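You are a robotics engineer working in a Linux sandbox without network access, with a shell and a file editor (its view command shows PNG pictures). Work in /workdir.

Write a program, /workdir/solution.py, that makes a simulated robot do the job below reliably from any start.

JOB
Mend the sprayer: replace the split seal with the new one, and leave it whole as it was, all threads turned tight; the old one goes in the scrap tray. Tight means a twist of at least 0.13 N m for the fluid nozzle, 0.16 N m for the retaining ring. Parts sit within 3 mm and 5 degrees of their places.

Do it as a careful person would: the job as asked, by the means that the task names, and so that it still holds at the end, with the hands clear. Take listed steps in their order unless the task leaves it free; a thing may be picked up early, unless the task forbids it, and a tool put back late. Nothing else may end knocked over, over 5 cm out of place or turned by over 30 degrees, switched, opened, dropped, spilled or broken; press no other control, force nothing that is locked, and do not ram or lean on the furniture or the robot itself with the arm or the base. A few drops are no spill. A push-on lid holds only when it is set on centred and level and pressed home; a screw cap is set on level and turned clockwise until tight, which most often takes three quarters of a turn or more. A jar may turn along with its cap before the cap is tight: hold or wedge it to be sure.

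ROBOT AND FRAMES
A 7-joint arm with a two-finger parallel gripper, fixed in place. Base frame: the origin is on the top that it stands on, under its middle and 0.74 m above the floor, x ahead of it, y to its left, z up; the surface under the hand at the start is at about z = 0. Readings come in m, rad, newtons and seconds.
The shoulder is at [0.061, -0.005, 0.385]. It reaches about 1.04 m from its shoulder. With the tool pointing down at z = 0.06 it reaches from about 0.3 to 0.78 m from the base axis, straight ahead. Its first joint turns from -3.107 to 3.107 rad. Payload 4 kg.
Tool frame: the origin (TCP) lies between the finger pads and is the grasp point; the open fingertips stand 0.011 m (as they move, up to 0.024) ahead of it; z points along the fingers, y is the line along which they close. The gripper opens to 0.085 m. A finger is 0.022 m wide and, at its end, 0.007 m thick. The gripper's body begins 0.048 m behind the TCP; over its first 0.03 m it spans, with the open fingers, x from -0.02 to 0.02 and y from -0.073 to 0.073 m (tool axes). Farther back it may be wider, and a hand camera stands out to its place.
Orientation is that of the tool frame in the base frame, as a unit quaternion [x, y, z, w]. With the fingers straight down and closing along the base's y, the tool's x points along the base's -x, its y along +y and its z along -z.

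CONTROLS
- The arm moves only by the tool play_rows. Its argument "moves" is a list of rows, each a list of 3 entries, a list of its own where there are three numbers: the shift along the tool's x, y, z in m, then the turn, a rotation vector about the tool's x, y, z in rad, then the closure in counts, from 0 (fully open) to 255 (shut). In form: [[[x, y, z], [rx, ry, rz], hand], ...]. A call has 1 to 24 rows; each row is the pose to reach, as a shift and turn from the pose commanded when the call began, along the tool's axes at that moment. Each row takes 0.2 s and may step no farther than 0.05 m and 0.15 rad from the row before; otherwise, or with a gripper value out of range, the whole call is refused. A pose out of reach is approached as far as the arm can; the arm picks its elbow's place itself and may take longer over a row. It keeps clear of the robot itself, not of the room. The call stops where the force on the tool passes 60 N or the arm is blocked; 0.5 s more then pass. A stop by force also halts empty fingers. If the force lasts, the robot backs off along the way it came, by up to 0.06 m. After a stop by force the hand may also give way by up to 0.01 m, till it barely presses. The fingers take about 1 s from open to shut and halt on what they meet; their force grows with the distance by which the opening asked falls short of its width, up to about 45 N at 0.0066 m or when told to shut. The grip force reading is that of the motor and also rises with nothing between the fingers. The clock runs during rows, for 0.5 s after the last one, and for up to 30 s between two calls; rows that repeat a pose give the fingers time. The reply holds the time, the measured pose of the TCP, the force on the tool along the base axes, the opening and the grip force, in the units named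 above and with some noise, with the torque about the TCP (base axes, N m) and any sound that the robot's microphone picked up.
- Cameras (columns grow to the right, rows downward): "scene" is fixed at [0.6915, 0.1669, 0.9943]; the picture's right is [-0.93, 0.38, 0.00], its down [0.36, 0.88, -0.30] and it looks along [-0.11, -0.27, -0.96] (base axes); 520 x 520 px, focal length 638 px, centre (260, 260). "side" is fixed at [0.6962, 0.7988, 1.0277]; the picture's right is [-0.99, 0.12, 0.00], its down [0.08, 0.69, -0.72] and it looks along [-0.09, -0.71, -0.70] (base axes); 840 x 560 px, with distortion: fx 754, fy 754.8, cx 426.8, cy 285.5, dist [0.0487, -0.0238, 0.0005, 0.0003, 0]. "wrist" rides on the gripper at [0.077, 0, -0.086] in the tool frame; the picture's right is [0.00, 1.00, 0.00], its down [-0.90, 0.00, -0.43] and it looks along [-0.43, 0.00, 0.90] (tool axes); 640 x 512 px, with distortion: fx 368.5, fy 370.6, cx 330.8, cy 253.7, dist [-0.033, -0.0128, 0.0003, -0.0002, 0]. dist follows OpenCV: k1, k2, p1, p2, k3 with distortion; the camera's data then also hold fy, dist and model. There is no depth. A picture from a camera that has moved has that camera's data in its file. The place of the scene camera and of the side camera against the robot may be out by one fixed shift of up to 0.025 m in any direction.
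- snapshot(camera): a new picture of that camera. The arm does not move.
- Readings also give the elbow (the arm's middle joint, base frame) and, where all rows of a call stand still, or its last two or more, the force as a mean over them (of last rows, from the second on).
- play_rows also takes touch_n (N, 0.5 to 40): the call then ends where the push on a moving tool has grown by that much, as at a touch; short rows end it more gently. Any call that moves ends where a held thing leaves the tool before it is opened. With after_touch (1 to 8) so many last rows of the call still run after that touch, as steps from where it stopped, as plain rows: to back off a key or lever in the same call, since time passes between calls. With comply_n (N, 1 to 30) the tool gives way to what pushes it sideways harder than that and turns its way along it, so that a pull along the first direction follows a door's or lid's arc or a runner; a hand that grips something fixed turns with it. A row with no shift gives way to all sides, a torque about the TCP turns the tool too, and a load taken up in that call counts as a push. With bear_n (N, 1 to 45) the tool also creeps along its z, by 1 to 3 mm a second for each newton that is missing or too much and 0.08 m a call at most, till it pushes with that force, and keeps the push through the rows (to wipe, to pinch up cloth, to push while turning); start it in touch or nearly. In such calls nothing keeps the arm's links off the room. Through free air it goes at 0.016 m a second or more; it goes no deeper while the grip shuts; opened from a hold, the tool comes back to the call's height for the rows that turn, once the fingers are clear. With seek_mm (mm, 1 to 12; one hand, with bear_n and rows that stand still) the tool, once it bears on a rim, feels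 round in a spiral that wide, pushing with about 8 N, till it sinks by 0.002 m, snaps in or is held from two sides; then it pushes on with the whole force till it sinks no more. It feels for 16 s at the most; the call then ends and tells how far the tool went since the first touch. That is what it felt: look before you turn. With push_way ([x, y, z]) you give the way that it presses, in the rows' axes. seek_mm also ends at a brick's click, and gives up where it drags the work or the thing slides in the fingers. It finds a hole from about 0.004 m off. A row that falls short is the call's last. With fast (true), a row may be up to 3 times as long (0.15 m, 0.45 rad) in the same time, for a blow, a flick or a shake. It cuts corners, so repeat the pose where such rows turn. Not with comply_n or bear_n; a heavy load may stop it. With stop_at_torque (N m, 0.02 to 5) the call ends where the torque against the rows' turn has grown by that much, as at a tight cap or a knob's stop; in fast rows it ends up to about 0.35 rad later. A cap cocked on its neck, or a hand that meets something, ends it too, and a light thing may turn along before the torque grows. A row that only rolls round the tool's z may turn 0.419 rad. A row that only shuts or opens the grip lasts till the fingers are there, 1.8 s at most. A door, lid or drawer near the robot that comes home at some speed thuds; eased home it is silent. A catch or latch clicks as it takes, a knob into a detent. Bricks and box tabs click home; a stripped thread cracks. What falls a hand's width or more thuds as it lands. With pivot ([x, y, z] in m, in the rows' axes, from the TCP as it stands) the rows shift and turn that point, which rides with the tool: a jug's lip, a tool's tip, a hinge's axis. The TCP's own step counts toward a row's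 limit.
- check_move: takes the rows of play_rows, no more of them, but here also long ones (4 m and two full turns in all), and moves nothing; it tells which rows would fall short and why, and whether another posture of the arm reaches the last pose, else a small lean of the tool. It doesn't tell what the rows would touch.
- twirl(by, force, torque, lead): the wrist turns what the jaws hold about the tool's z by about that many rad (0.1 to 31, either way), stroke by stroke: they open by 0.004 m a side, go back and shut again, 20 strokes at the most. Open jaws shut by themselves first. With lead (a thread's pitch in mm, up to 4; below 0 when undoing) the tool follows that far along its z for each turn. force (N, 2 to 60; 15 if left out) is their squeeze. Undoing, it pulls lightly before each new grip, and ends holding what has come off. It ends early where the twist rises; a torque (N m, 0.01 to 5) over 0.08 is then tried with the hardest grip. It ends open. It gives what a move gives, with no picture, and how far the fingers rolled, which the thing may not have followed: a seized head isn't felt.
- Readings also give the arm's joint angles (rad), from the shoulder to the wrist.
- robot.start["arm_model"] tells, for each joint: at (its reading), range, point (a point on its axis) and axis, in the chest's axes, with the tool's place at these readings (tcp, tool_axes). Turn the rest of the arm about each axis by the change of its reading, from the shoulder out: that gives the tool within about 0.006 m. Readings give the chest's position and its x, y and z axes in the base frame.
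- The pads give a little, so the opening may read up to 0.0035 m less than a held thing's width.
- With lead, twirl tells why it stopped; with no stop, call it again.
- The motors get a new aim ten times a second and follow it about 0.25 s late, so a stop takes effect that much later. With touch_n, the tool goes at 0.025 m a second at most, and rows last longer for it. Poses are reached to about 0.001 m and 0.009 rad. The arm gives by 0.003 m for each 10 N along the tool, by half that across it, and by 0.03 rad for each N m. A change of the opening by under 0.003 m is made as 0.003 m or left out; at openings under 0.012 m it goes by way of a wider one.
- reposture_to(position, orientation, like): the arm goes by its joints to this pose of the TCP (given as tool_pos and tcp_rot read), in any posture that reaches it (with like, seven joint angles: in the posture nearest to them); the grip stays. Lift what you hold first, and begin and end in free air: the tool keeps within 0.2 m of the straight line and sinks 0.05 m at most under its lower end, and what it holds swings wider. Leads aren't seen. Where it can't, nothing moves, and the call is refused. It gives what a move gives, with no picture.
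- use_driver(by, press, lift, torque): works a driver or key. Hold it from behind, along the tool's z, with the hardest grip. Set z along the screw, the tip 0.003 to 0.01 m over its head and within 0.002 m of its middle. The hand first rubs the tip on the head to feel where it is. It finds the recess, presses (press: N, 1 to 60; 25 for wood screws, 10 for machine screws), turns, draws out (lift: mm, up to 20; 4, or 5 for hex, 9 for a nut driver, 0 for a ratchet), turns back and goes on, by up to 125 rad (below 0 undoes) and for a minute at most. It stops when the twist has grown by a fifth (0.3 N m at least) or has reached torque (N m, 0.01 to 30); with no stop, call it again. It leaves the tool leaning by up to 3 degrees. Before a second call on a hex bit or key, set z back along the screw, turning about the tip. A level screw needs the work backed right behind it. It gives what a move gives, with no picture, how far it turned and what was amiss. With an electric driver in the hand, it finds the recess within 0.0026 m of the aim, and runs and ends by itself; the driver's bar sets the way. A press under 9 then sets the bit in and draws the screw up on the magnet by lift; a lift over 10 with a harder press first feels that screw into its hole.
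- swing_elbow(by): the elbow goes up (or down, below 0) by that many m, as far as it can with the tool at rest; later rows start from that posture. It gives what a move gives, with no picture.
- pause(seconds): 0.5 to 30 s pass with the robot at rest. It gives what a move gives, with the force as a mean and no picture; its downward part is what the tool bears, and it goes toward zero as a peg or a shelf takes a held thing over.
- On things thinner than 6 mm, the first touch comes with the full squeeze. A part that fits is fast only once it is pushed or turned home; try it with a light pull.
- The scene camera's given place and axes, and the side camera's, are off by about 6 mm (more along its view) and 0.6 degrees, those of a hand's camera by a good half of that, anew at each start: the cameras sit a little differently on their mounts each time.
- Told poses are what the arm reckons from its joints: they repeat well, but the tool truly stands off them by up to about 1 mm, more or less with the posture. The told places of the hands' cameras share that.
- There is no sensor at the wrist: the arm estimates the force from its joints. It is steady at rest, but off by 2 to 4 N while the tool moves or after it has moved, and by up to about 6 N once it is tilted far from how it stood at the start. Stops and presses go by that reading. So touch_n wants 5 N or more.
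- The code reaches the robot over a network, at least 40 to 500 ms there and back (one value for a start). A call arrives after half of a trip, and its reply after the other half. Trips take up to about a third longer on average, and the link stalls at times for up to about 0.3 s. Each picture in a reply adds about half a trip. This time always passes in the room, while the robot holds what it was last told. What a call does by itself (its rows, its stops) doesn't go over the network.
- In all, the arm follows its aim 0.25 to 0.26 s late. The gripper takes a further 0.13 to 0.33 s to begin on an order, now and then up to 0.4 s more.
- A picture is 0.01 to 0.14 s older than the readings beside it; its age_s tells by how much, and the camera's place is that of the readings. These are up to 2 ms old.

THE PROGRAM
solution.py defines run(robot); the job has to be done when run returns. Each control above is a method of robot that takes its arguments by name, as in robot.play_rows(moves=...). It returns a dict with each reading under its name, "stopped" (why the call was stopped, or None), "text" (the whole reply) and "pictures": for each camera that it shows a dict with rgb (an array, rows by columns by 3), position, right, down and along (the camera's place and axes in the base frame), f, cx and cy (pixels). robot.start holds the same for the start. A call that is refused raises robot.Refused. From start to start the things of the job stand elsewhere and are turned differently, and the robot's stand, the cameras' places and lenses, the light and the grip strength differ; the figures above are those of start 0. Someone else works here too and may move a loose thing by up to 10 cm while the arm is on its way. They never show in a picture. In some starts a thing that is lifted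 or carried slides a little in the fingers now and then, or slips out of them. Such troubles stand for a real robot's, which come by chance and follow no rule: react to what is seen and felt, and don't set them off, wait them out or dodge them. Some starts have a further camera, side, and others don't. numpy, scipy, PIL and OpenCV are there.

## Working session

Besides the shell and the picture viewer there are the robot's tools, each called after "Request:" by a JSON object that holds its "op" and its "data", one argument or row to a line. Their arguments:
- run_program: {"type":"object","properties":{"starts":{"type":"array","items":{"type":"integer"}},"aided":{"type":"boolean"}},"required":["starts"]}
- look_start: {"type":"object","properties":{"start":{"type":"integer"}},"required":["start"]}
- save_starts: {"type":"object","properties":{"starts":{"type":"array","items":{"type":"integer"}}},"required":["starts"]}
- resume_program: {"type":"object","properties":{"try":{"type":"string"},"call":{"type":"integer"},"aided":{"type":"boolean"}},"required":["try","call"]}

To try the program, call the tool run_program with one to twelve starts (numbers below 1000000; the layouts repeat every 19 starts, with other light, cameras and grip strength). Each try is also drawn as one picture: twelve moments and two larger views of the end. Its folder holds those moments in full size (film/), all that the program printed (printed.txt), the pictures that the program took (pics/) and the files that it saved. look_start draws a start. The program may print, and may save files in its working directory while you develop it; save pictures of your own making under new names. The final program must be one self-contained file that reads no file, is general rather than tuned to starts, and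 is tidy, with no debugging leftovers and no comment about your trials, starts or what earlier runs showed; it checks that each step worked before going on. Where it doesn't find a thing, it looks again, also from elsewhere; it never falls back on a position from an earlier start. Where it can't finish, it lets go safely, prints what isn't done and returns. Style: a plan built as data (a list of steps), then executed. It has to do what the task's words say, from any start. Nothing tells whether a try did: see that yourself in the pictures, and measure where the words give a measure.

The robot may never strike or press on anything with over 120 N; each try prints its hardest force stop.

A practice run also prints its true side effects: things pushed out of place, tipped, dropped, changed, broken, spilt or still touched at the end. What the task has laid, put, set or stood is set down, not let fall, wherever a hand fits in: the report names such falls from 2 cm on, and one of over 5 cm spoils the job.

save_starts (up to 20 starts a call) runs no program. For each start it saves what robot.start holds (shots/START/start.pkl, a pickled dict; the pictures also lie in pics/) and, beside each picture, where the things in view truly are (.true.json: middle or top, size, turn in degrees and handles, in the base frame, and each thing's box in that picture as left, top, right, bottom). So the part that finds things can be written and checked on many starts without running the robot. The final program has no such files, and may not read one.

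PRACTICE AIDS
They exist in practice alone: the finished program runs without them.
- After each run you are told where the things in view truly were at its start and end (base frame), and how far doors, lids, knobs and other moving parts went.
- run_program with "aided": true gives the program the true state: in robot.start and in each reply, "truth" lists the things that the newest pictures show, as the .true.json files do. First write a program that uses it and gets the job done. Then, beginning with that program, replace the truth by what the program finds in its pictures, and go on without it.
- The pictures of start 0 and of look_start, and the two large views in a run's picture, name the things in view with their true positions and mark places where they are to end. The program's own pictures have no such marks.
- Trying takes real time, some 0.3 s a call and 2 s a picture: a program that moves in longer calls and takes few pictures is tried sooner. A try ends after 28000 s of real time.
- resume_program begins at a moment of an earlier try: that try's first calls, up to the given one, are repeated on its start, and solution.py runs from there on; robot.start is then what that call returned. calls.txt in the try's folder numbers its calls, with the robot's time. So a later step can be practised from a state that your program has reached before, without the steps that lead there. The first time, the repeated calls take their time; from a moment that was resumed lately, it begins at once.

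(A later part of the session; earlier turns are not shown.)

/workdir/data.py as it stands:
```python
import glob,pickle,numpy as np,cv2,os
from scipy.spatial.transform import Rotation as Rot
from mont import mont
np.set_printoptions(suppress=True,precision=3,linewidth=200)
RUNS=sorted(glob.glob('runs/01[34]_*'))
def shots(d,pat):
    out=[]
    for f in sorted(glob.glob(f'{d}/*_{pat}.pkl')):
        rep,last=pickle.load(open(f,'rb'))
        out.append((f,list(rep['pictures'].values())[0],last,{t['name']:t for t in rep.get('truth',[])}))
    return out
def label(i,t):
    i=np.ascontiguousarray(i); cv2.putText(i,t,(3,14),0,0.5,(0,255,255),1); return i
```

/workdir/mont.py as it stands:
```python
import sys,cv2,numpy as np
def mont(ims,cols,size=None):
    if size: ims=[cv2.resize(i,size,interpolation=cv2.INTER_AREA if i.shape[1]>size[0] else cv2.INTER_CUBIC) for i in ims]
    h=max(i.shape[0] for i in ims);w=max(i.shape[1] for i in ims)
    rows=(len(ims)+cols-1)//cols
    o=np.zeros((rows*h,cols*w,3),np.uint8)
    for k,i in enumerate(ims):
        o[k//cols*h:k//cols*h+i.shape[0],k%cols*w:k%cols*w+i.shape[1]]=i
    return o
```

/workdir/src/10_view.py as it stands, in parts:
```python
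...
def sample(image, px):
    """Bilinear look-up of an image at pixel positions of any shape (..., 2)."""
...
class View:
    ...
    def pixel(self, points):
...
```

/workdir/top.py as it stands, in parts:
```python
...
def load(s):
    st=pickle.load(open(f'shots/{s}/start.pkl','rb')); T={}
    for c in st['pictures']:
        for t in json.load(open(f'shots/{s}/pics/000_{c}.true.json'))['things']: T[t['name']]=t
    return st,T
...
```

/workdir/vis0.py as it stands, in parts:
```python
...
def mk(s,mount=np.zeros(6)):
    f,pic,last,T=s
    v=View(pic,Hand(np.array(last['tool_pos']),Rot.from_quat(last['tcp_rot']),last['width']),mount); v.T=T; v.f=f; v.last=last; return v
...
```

View /workdir/v/s.png

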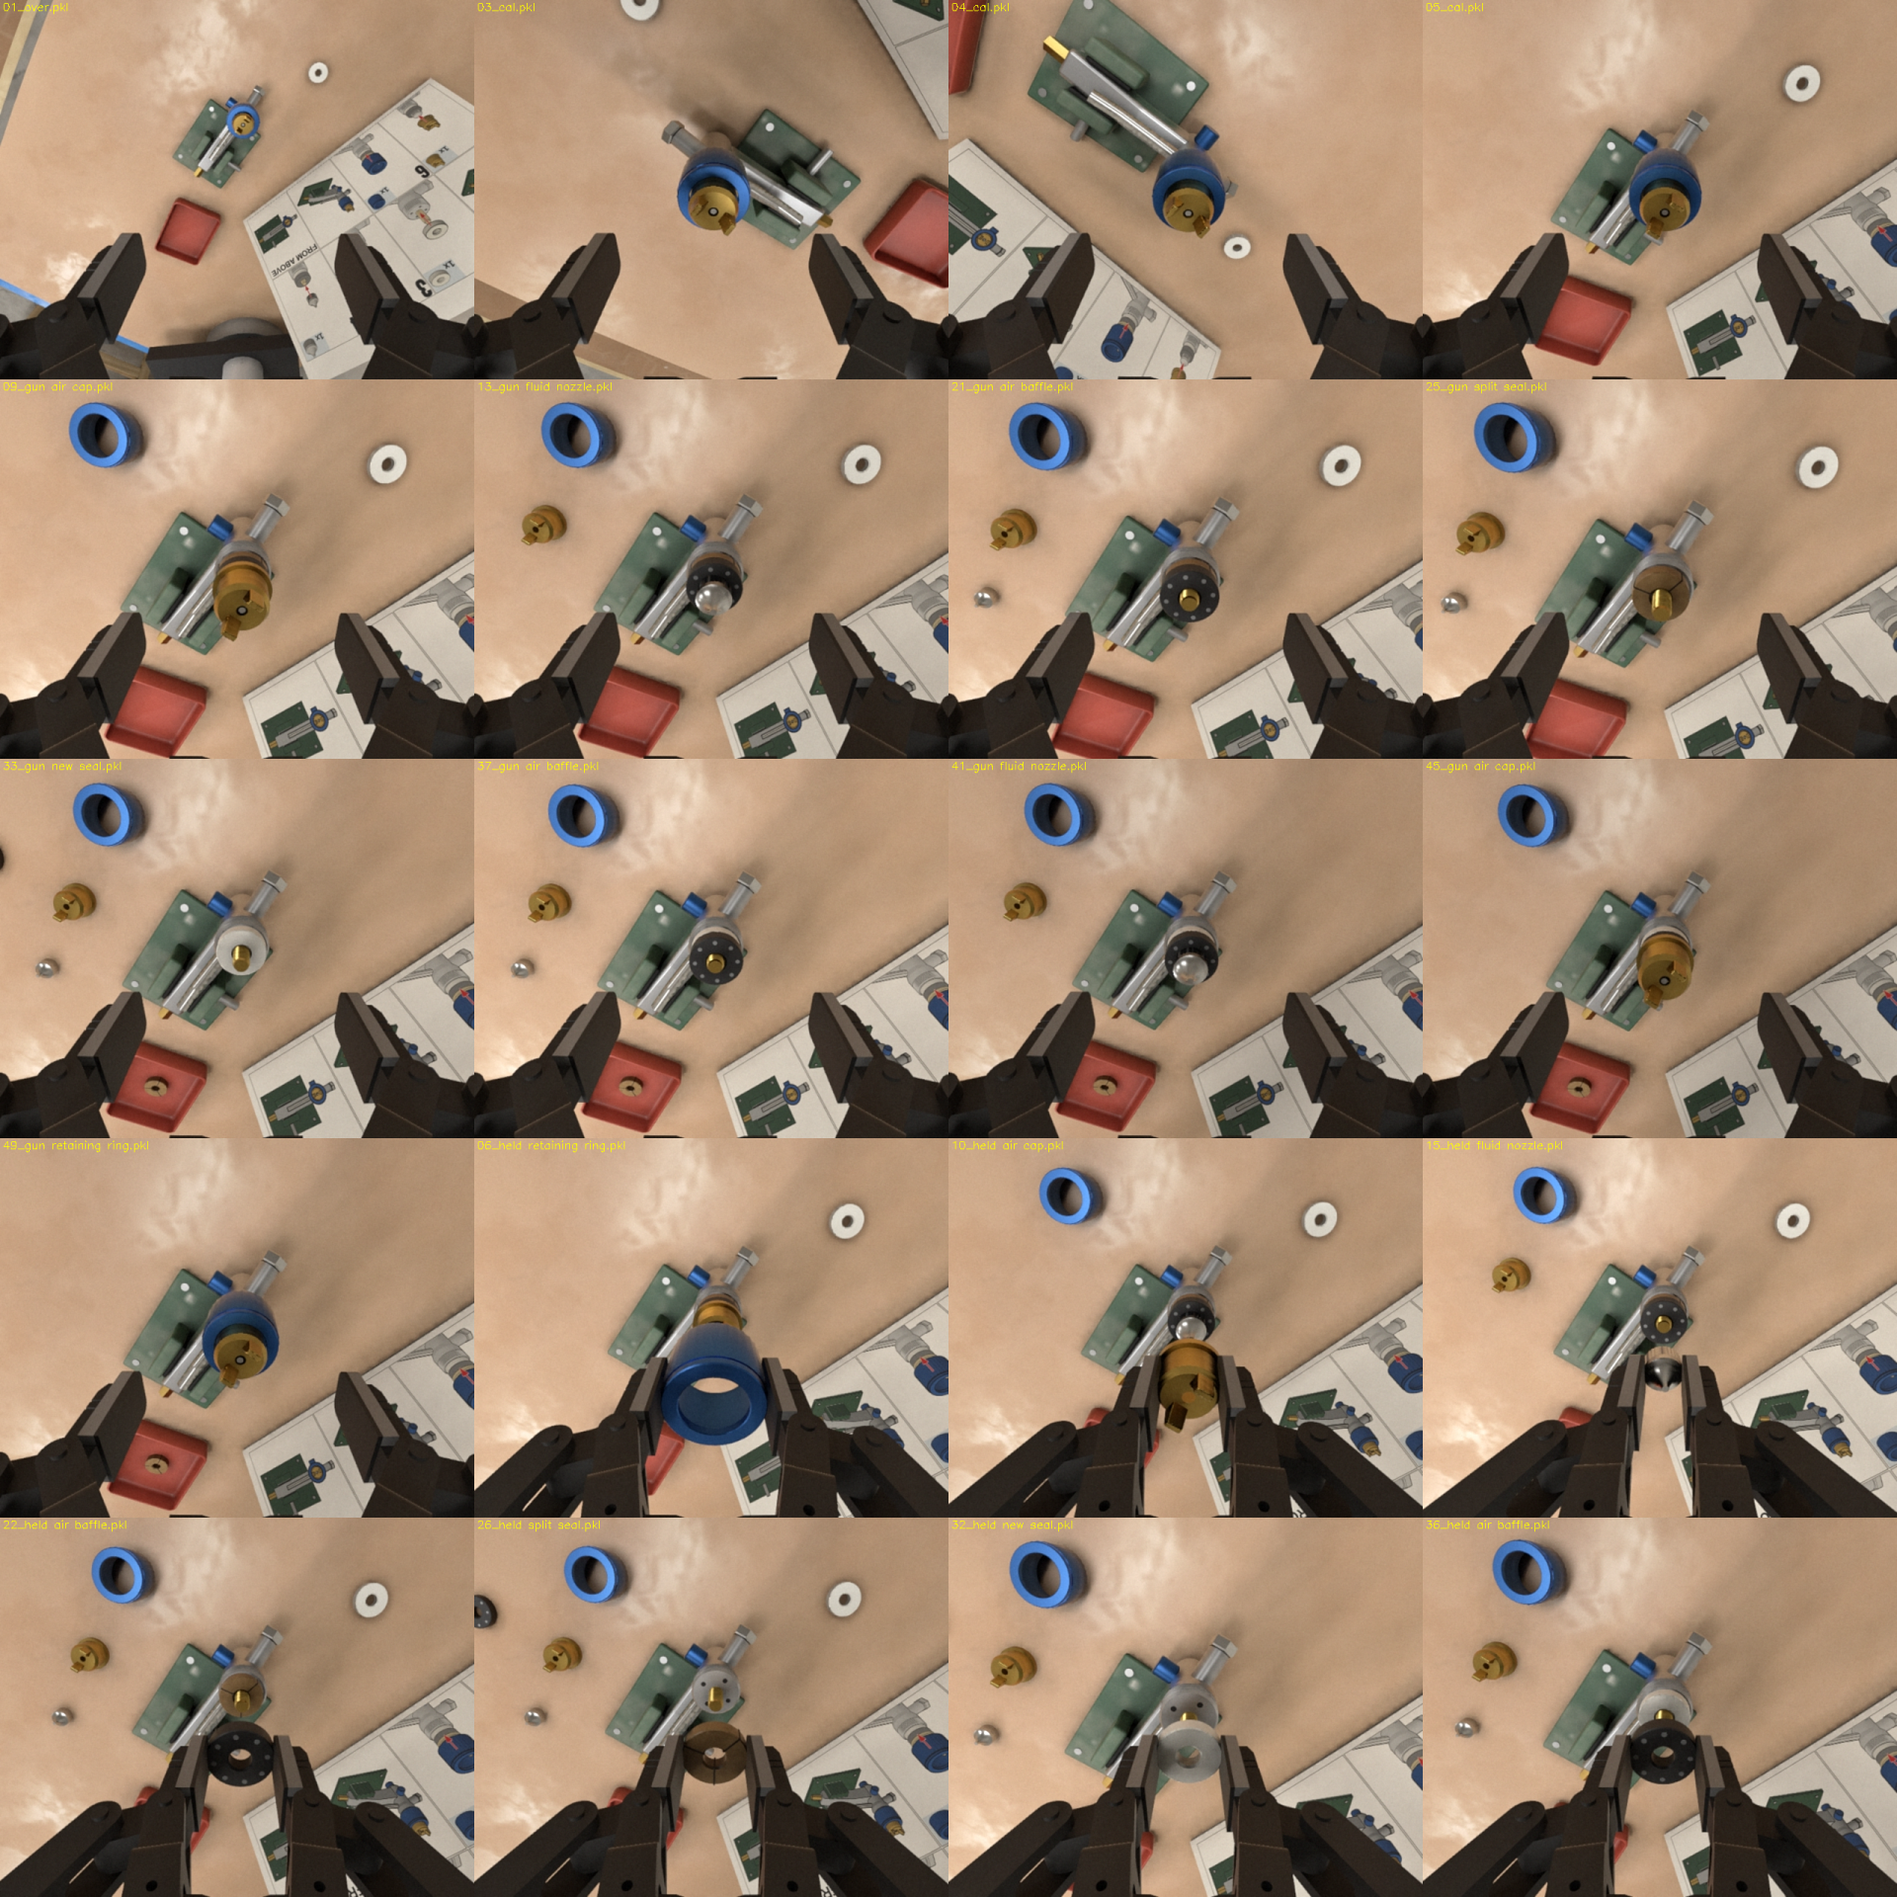

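```bash
cd /workdir; cat top.py; python3 - <<'E'
import json,glob,pickle,numpy as np
np.set_printoptions(suppress=True,precision=2,linewidth=200)
for s in range(19):
    T={}
    for f in glob.glob(f'shots/{s}/pics/*.true.json'):
        j=json.load(open(f))
        for t in (j if isinstance(j,list) else j['things']): T[t['name']]=t
    st=pickle.load(open(f'shots/{s}/start.pkl','rb'))
    k=[n for n in ('air cap','retaining ring','fluid nozzle') if n in T]
    if not k: print(s,T.keys()); continue
    g=np.array(T[k[0]]['centre'][:2]); y=np.radians(T[k[0]]['yaw']); u=np.array([np.cos(y),np.sin(y)]); v=np.array([np.sin(y),-np.cos(y)])
    def uv(p): d=np.array(p[:2])-g; return np.array([d@u,d@v])
    def pol(p): d=np.array(p[:2])-[0.06,0]; return np.array([np.hypot(*d),np.arctan2(d[1],d[0])])
    o=f"{s:2d} tcp{pol(st['tool_pos'])} z{st['tool_pos'][2]:.2f} gun{pol(g)} yaw{T[k[0]]['yaw']:5.0f} hub{uv([0.06,0])}"
    for n in ('new seal','gun scrap','gun leaflet'):
        if n in T:
            p=T[n].get('centre',T[n].get('top')); o+=f" {n[4:8]}{uv(p)}"+(f"r{pol(p)[0]:.2f}" if n!='gun leaflet' else '')+(f"y{(T[n]['yaw']-T[k[0]]['yaw']+180)%360-180:4.0f}" if n!='new seal' else '')
    print(o,[n for n in T if n not in('new seal','gun scrap','gun leaflet','air cap','retaining ring','fluid nozzle','air baffle','split seal')], list(st['pictures']))
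E
python3 - <<'E'
import sys; sys.path.insert(0,'/workdir')
import os; os.chdir('/workdir')
from vis0 import *
ims=[label(shots(d,'over')[0][1]['rgb'][...,::-1],d[9:]) for d in RUNS]
cv2.imwrite('v/s.png',mont(ims,5,(384,307)))
E
```

```text
import pickle,json,numpy as np,cv2
from mont import mont
def proj(pic,P):
    d=P-pic['position']; x=d@pic['right']/(d@pic['along']); y=d@pic['down']/(d@pic['along'])
    k=pic.get('dist',[0]*5); r=x*x+y*y; s=1+k[0]*r+k[1]*r*r
    return np.stack([x*s*pic['f']+pic['cx'],y*s*pic.get('fy',pic['f'])+pic['cy']],-1)
def load(s):
    st=pickle.load(open(f'shots/{s}/start.pkl','rb')); T={}
    for c in st['pictures']:
        for t in json.load(open(f'shots/{s}/pics/000_{c}.true.json'))['things']: T[t['name']]=t
    return st,T
if __name__=='__main__':
  ims=[]
  for s in range(19):
    st,T=load(s)
    g=np.array(T['air cap']['centre']);g[2]=0;y=np.radians(T['air cap']['yaw'])
    u=np.array([np.cos(y),np.sin(y),0]);v=np.array([np.sin(y),-np.cos(y),0])
    a,b=np.meshgrid(np.arange(-0.57,0.57,0.003),np.arange(-0.5,0.55,0.003))
    P=g+a[...,None]*u+b[...,None]*v
    m=proj(st['pictures']['scene'],P).astype(np.float32)
    im=cv2.remap(st['pictures']['scene']['rgb'][...,::-1],m,None,cv2.INTER_LINEAR)
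    r=np.hypot(P[...,0]-0.06,P[...,1])
    im[(abs(r-0.32)<0.002)|(abs(r-0.68)<0.002)]=(0,255,0)
    for k in range(-5,6):
        for j in range(-4,6): cv2.circle(im,(int((k*.1+.57)/.003),int((j*.1+.5)/.003)),1,(0,0,0),-1)
    cv2.putText(im,str(s),(5,25),0,1,(0,255,255),2); ims.append(im)
    f=lambda n:((np.array(T[n].get('centre',T[n].get('top')))-g)@np.array([u,v]).T).round(3) if n in T else None
    print(s,f('new seal'),f('gun scrap'),f('gun leaflet'),(-g@np.array([u,v]).T).round(3))
  cv2.imwrite('v/s.png',mont(ims,5))
 0 tcp[ 0.49 -0.33] z0.38 gun[ 0.57 -0.16] yaw  135 hub[ 0.46 -0.33] seal[-0.12 -0.07]r0.63 scra[ 0.27 -0.05]r0.34y   9 leaf[-0.   -0.27]y -12 [] ['scene', 'wrist', 'side']
 1 tcp[0.5 0.5] z0.35 gun[ 0.4  -0.31] yaw  -45 hub[-0.36  0.18] seal[-0.39 -0.18]r0.36 scra[ 0.3  -0.09]r0.71y -25 leaf[ 0.08 -0.34]y -13 [] ['scene', 'wrist', 'side']
 2 tcp[ 0.4  -0.44] z0.41 gun[0.59 0.47] yaw -135 hub[0.56 0.18] seal[-0.15  0.02]r0.72 scra[ 0.36 -0.09]r0.34y -14 ['scrap tray'] ['scene', 'wrist', 'side']
 3 tcp[0.45 0.03] z0.40 gun[ 0.6  -0.09] yaw  135 hub[ 0.46 -0.38] seal[-0.08 -0.08]r0.62 scra[0.36 0.02]r0.42y  40 ['scrap tray'] ['scene', 'wrist', 'side']
 4 tcp[0.51 0.98] z0.33 gun[0.52 0.03] yaw  135 hub[ 0.36 -0.38] seal[-0.07  0.12]r0.66 scra[ 0.37 -0.09]r0.29y  11 ['scrap tray'] ['scene', 'wrist', 'side']
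 5 tcp[ 0.44 -1.22] z0.34 gun[ 0.49 -0.47] yaw -180 hub[0.44 0.23] seal[-0.26  0.02]r0.72 scra[ 0.34 -0.19]r0.43y  -5 leaf[ 0.09 -0.38]y   4 ['scrap tray'] ['scene', 'wrist', 'side']
 6 tcp[ 0.41 -0.59] z0.43 gun[0.42 0.04] yaw   45 hub[-0.31 -0.28] seal[-0.41  0.01]r0.31 scra[ 0.37 -0.11]r0.70y  32 [] ['scene', 'wrist', 'side']
 7 tcp[0.42 0.9 ] z0.39 gun[0.53 1.25] yaw  -90 hub[0.5  0.17] seal[-0.33  0.09]r0.83 scra[ 0.36 -0.1 ]r0.30y -25 ['scrap tray'] ['scene', 'wrist', 'side']
 8 tcp[ 0.43 -0.41] z0.35 gun[0.52 0.03] yaw  135 hub[ 0.36 -0.38] seal[-0.07 -0.02]r0.56 scra[ 0.32 -0.02]r0.37y -23 leaf[ 0.03 -0.32]y  -8 [] ['scene', 'wrist', 'side']
 9 tcp[0.49 0.52] z0.38 gun[0.59 0.47] yaw -135 hub[0.56 0.18] seal[-0.13  0.04]r0.70 scra[ 0.3  -0.16]r0.43y -17 [] ['scene', 'wrist', 'side']
10 tcp[ 0.41 -0.26] z0.38 gun[0.41 0.58] yaw    0 hub[-0.34  0.23] seal[-0.4  -0.13]r0.36 scra[0.35 0.02]r0.72y  15 [] ['scene', 'wrist', 'side']
11 tcp[ 0.49 -0.57] z0.36 gun[ 0.44 -0.84] yaw    0 hub[-0.29 -0.33] seal[-0.3   0.12]r0.44 scra[ 0.31 -0.15]r0.63y   4 leaf[ 0.12 -0.35]y   8 ['scrap tray'] ['scene', 'wrist', 'side']
12 tcp[0.44 1.34] z0.35 gun[0.45 1.08] yaw   90 hub[-0.4  -0.21] seal[-0.36  0.13]r0.35 scra[0.34 0.03]r0.78y   5 leaf[ 0.07 -0.33]y  11 [] ['scene', 'wrist', 'side']
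13 tcp[0.43 0.41] z0.34 gun[0.46 0.19] yaw  135 hub[ 0.26 -0.38] seal[-0.37 -0.11]r0.69 scra[ 0.37 -0.16]r0.25y -14 [] ['scene', 'wrist', 'side']
14 tcp[ 0.4  -0.17] z0.42 gun[0.41 0.58] yaw    0 hub[-0.34  0.23] seal[-0.04 -0.12]r0.45 scra[ 0.39 -0.07]r0.79y  28 [] ['scene', 'wrist', 'side']
15 tcp[ 0.42 -0.83] z0.39 gun[ 0.58 -0.28] yaw  135 hub[ 0.51 -0.28] seal[-0.29 -0.06]r0.83 scra[ 0.26 -0.03]r0.35y   7 leaf[ 0.1  -0.33]y  13 [] ['scene', 'wrist', 'side']
16 tcp[0.4  0.25] z0.43 gun[0.44 0.92] yaw   90 hub[-0.35 -0.27] seal[-0.38 -0.02]r0.24 scra[ 0.28 -0.  ]r0.68y  26 [] ['scene', 'wrist', 'side']
17 tcp[ 0.44 -1.3 ] z0.36 gun[ 0.49 -0.47] yaw -180 hub[0.44 0.23] seal[-0.11 -0.06]r0.62 scra[ 0.29 -0.17]r0.43y  17 ['scrap tray'] ['scene', 'wrist', 'side']
18 tcp[ 0.49 -0.53] z0.32 gun[0.49 0.11] yaw  135 hub[ 0.31 -0.38] seal[-0.14  0.08]r0.65 scra[ 0.43 -0.09]r0.32y   5 leaf[-0.07 -0.3 ]y  18 [] ['scene', 'wrist', 'side']
```

View /workdir/v/s.png

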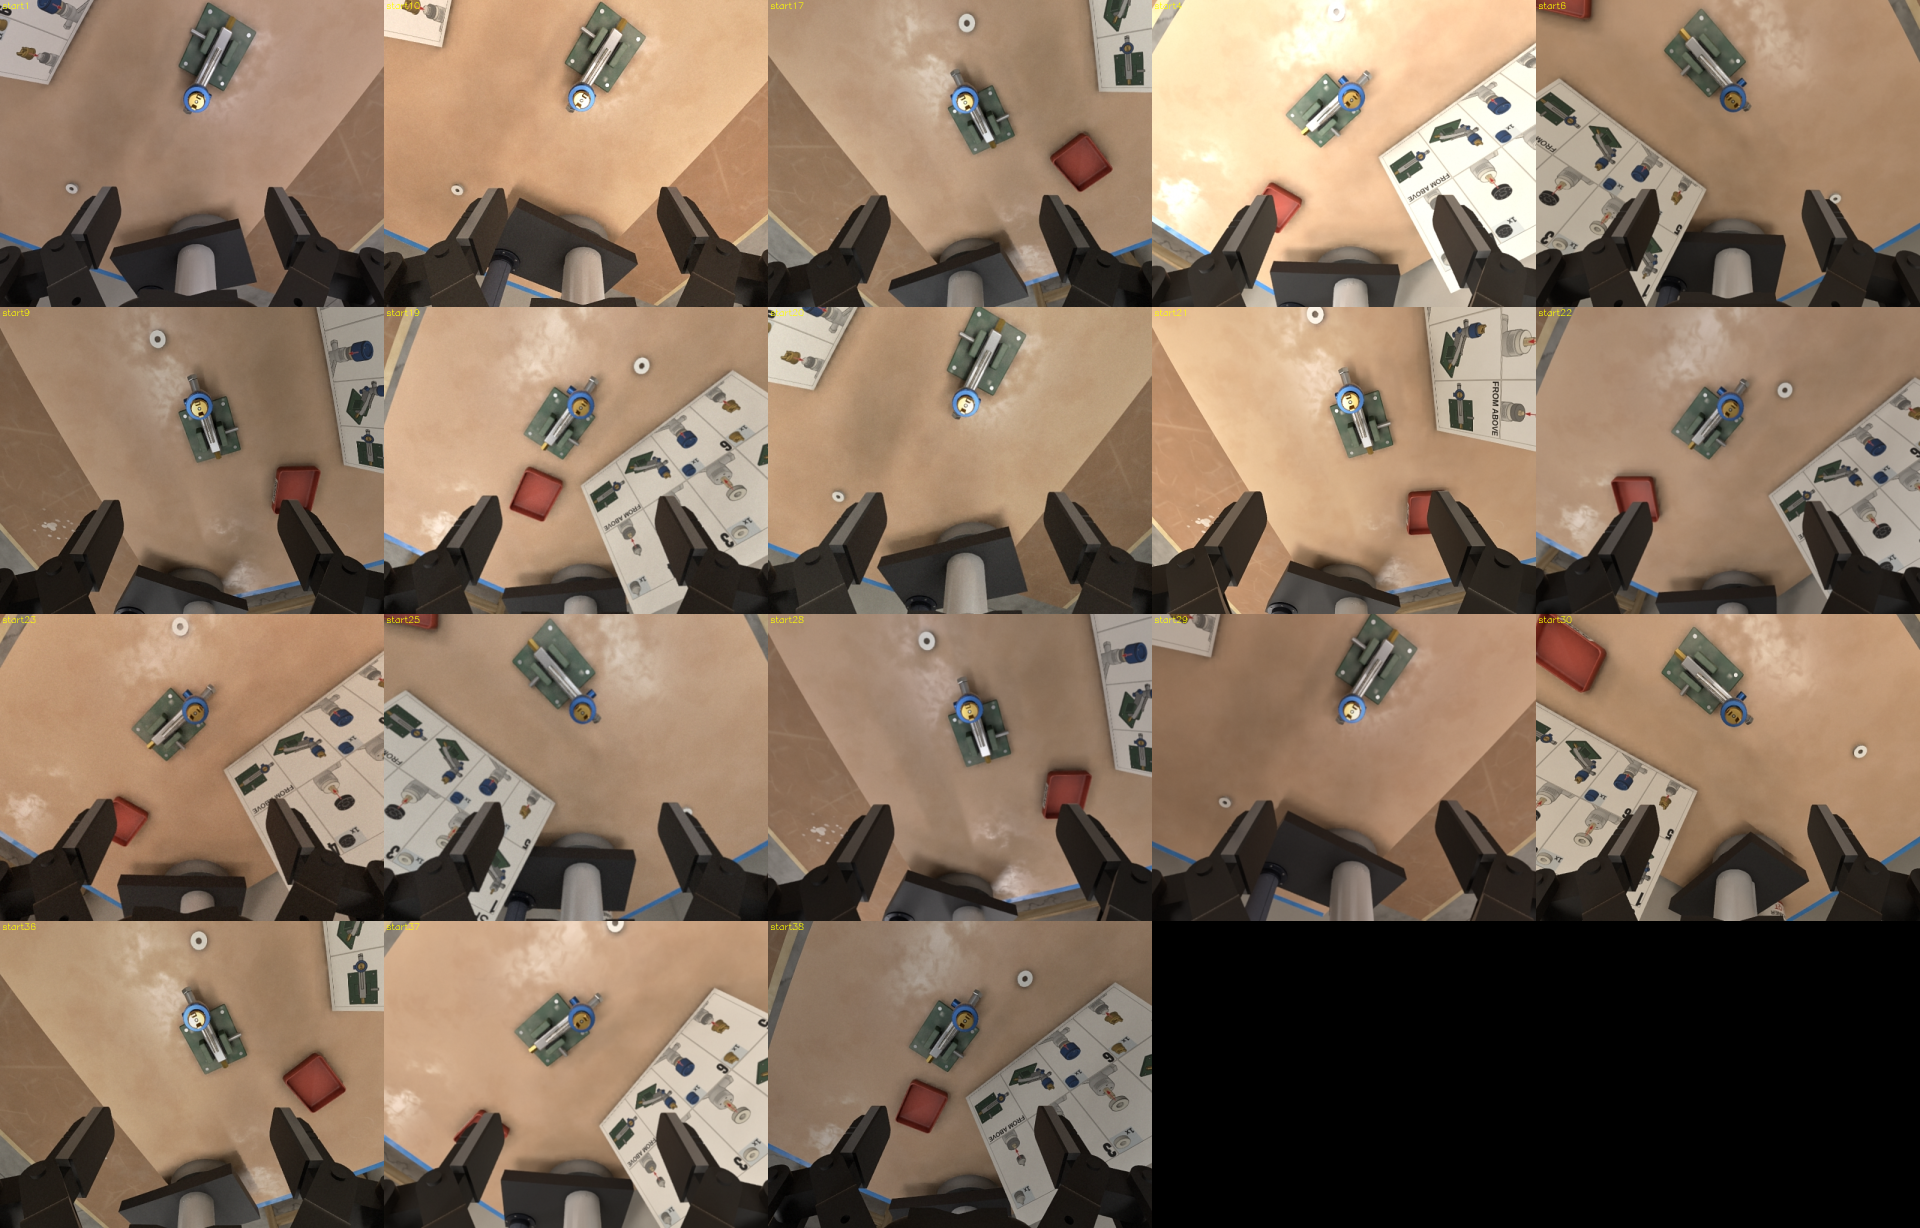

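```bash
cd /workdir; python3 - <<'E'
from vis0 import *
M=pickle.load(open('M0.pkl','rb'))
ims=[]
for d in ['runs/014_start19','runs/014_start36']:
    x=M[d]
    for s in shots(d,'over')+shots(d,'cal'):
        v=mk(s,x[:6]); T=shots(d,'over')[0][3]
        g=np.array(T['air cap']['centre'])*[1,1,0]+[x[6],x[7],0]; y=np.radians(T['air cap']['yaw'])
        u=np.array([np.cos(y),np.sin(y),0]);w=np.array([np.sin(y),-np.cos(y),0])
        a,b=np.meshgrid(np.arange(-0.04,0.2,0.0005),np.arange(-0.09,0.09,0.0005))
        im=sample(v.rgb,v.pixel(g+a[...,None]*u+b[...,None]*w+[0,0,0.008]))[...,::-1].copy()
        for k in range(-2,10):
            for j in range(-4,5): cv2.circle(im,(int((k*.02+.04)/.0005),int((j*.02+.09)/.0005)),1,(0,255,255) if k and j else (0,0,255),-1)
        ims.append(im)
cv2.imwrite('v/s.png',mont(ims,4))
ims=[]
d='runs/014_start19'
for pat in ['cal','gun *']:
    for s in shots(d,pat)[-5 if pat!='cal' else -1:]+(shots(d,pat)[:4] if pat!='cal' else []):
        v=mk(s,M[d][:6]); g=np.array([.619,-.088,.12]); c=v.pixel(g).astype(int)
        ims.append(cv2.resize(v.rgb[c[1]-75:c[1]+65,c[0]-60:c[0]+60,::-1],None,fx=3.2,fy=3.2,interpolation=cv2.INTER_CUBIC))
cv2.imwrite('v/t.png',mont(ims,5))
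E
```

```text
(no output)
```

View /workdir/v/s.png

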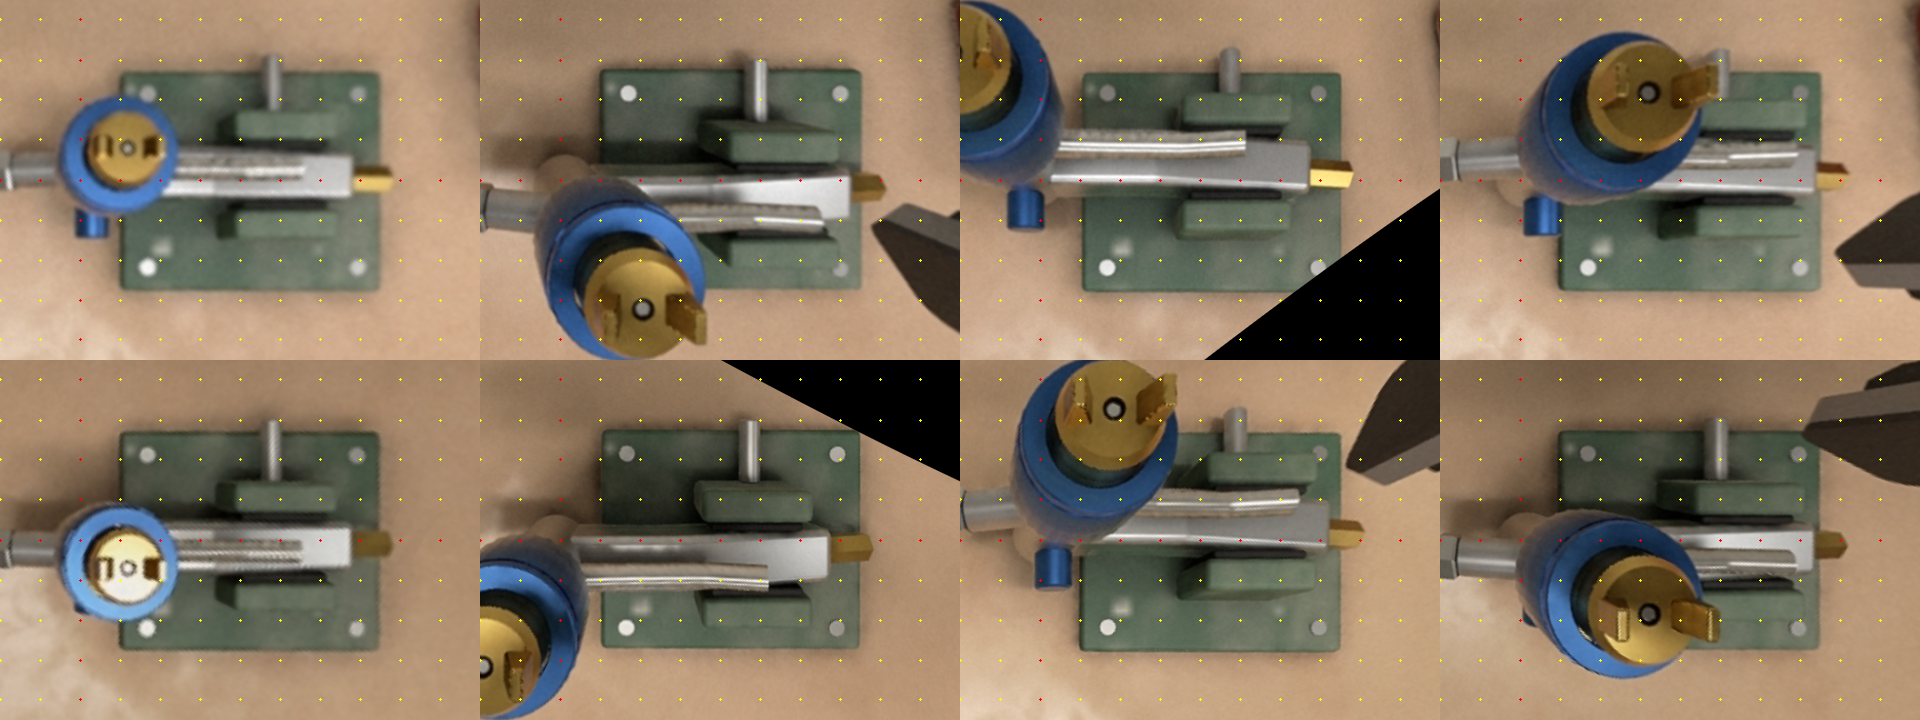

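View /workdir/v/t.png

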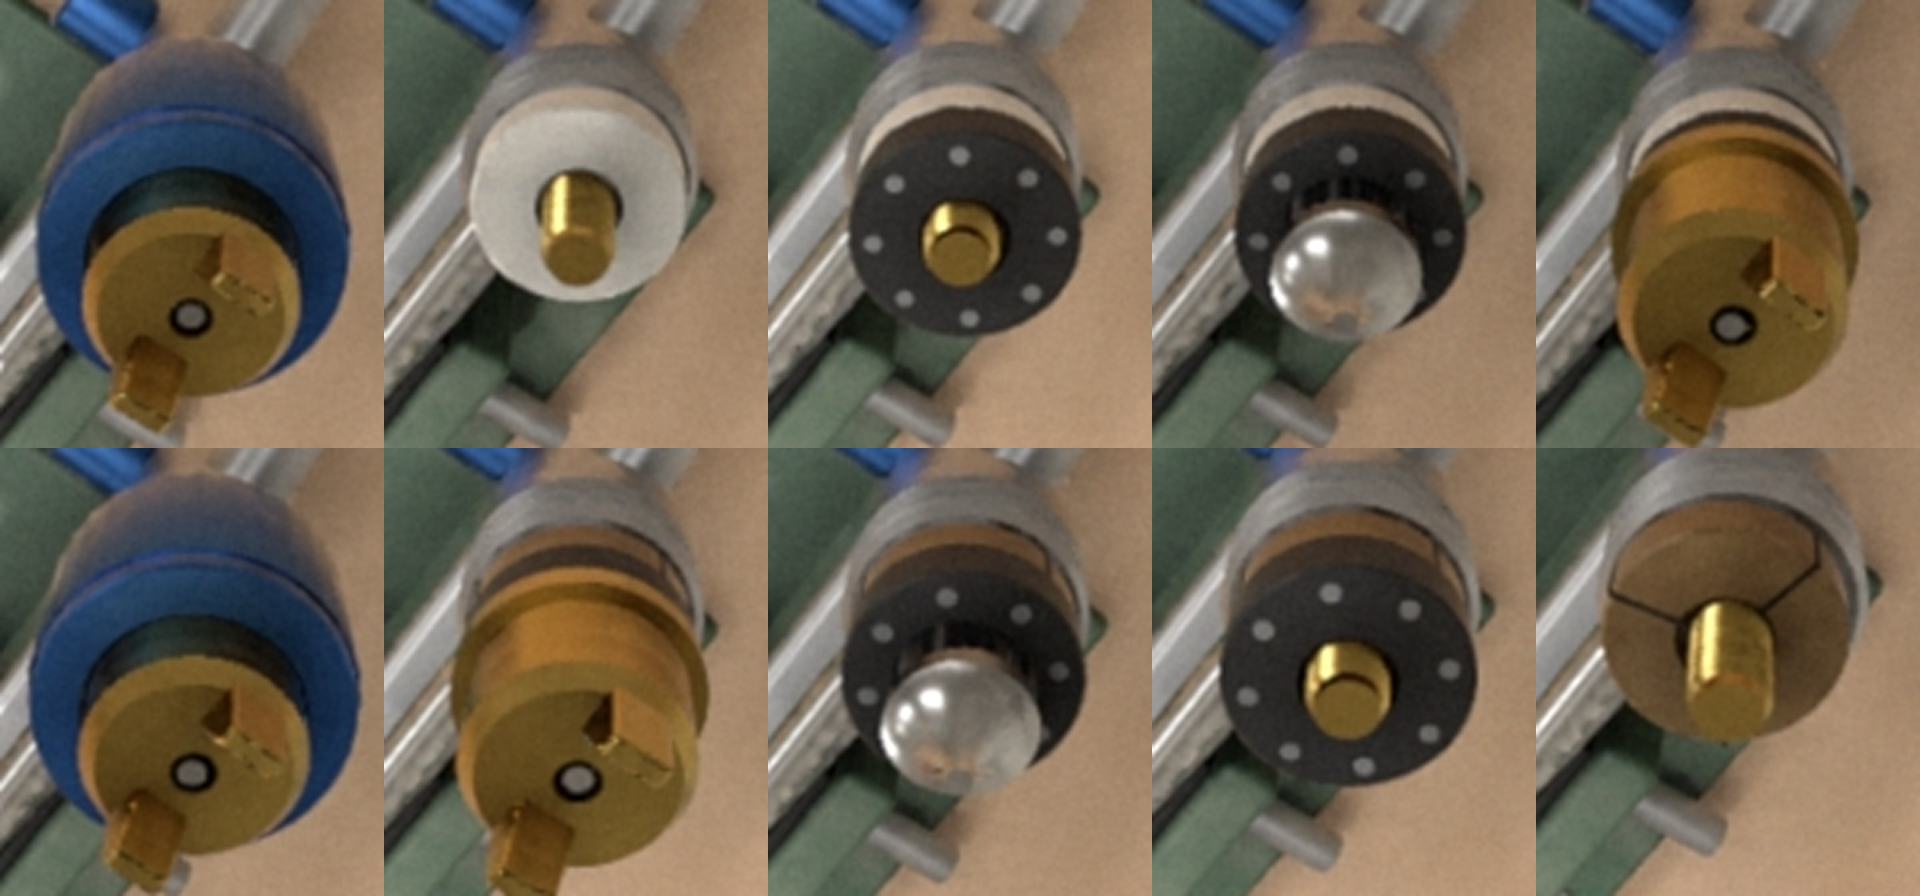

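```bash
cd /workdir; python3 - <<'E'
from vis0 import *
M=pickle.load(open('M0.pkl','rb'))
ims=[]
N=['retaining ring','air cap','fluid nozzle','air baffle','new seal']
for d,pat in [('runs/014_start19','table'),('runs/013_start4','table'),('runs/014_start19','held'),('runs/013_start4','carry')]:
    for n in N:
        s=(shots(d,pat+' '+n)+shots(d,pat+' split seal'))[0]
        n=n if n in s[0] else 'split seal'
        v=mk(s,M[d][:6]); c=v.pixel(np.array(v.T[n]['centre'])).astype(int); h=85 if 'ring' in n else 55
        ims.append(cv2.resize(v.rgb[c[1]-h:c[1]+h,c[0]-h:c[0]+h,::-1],(384,384),interpolation=cv2.INTER_CUBIC))
cv2.imwrite('v/t.png',mont(ims,5))
E
```

```text
(no output)
```

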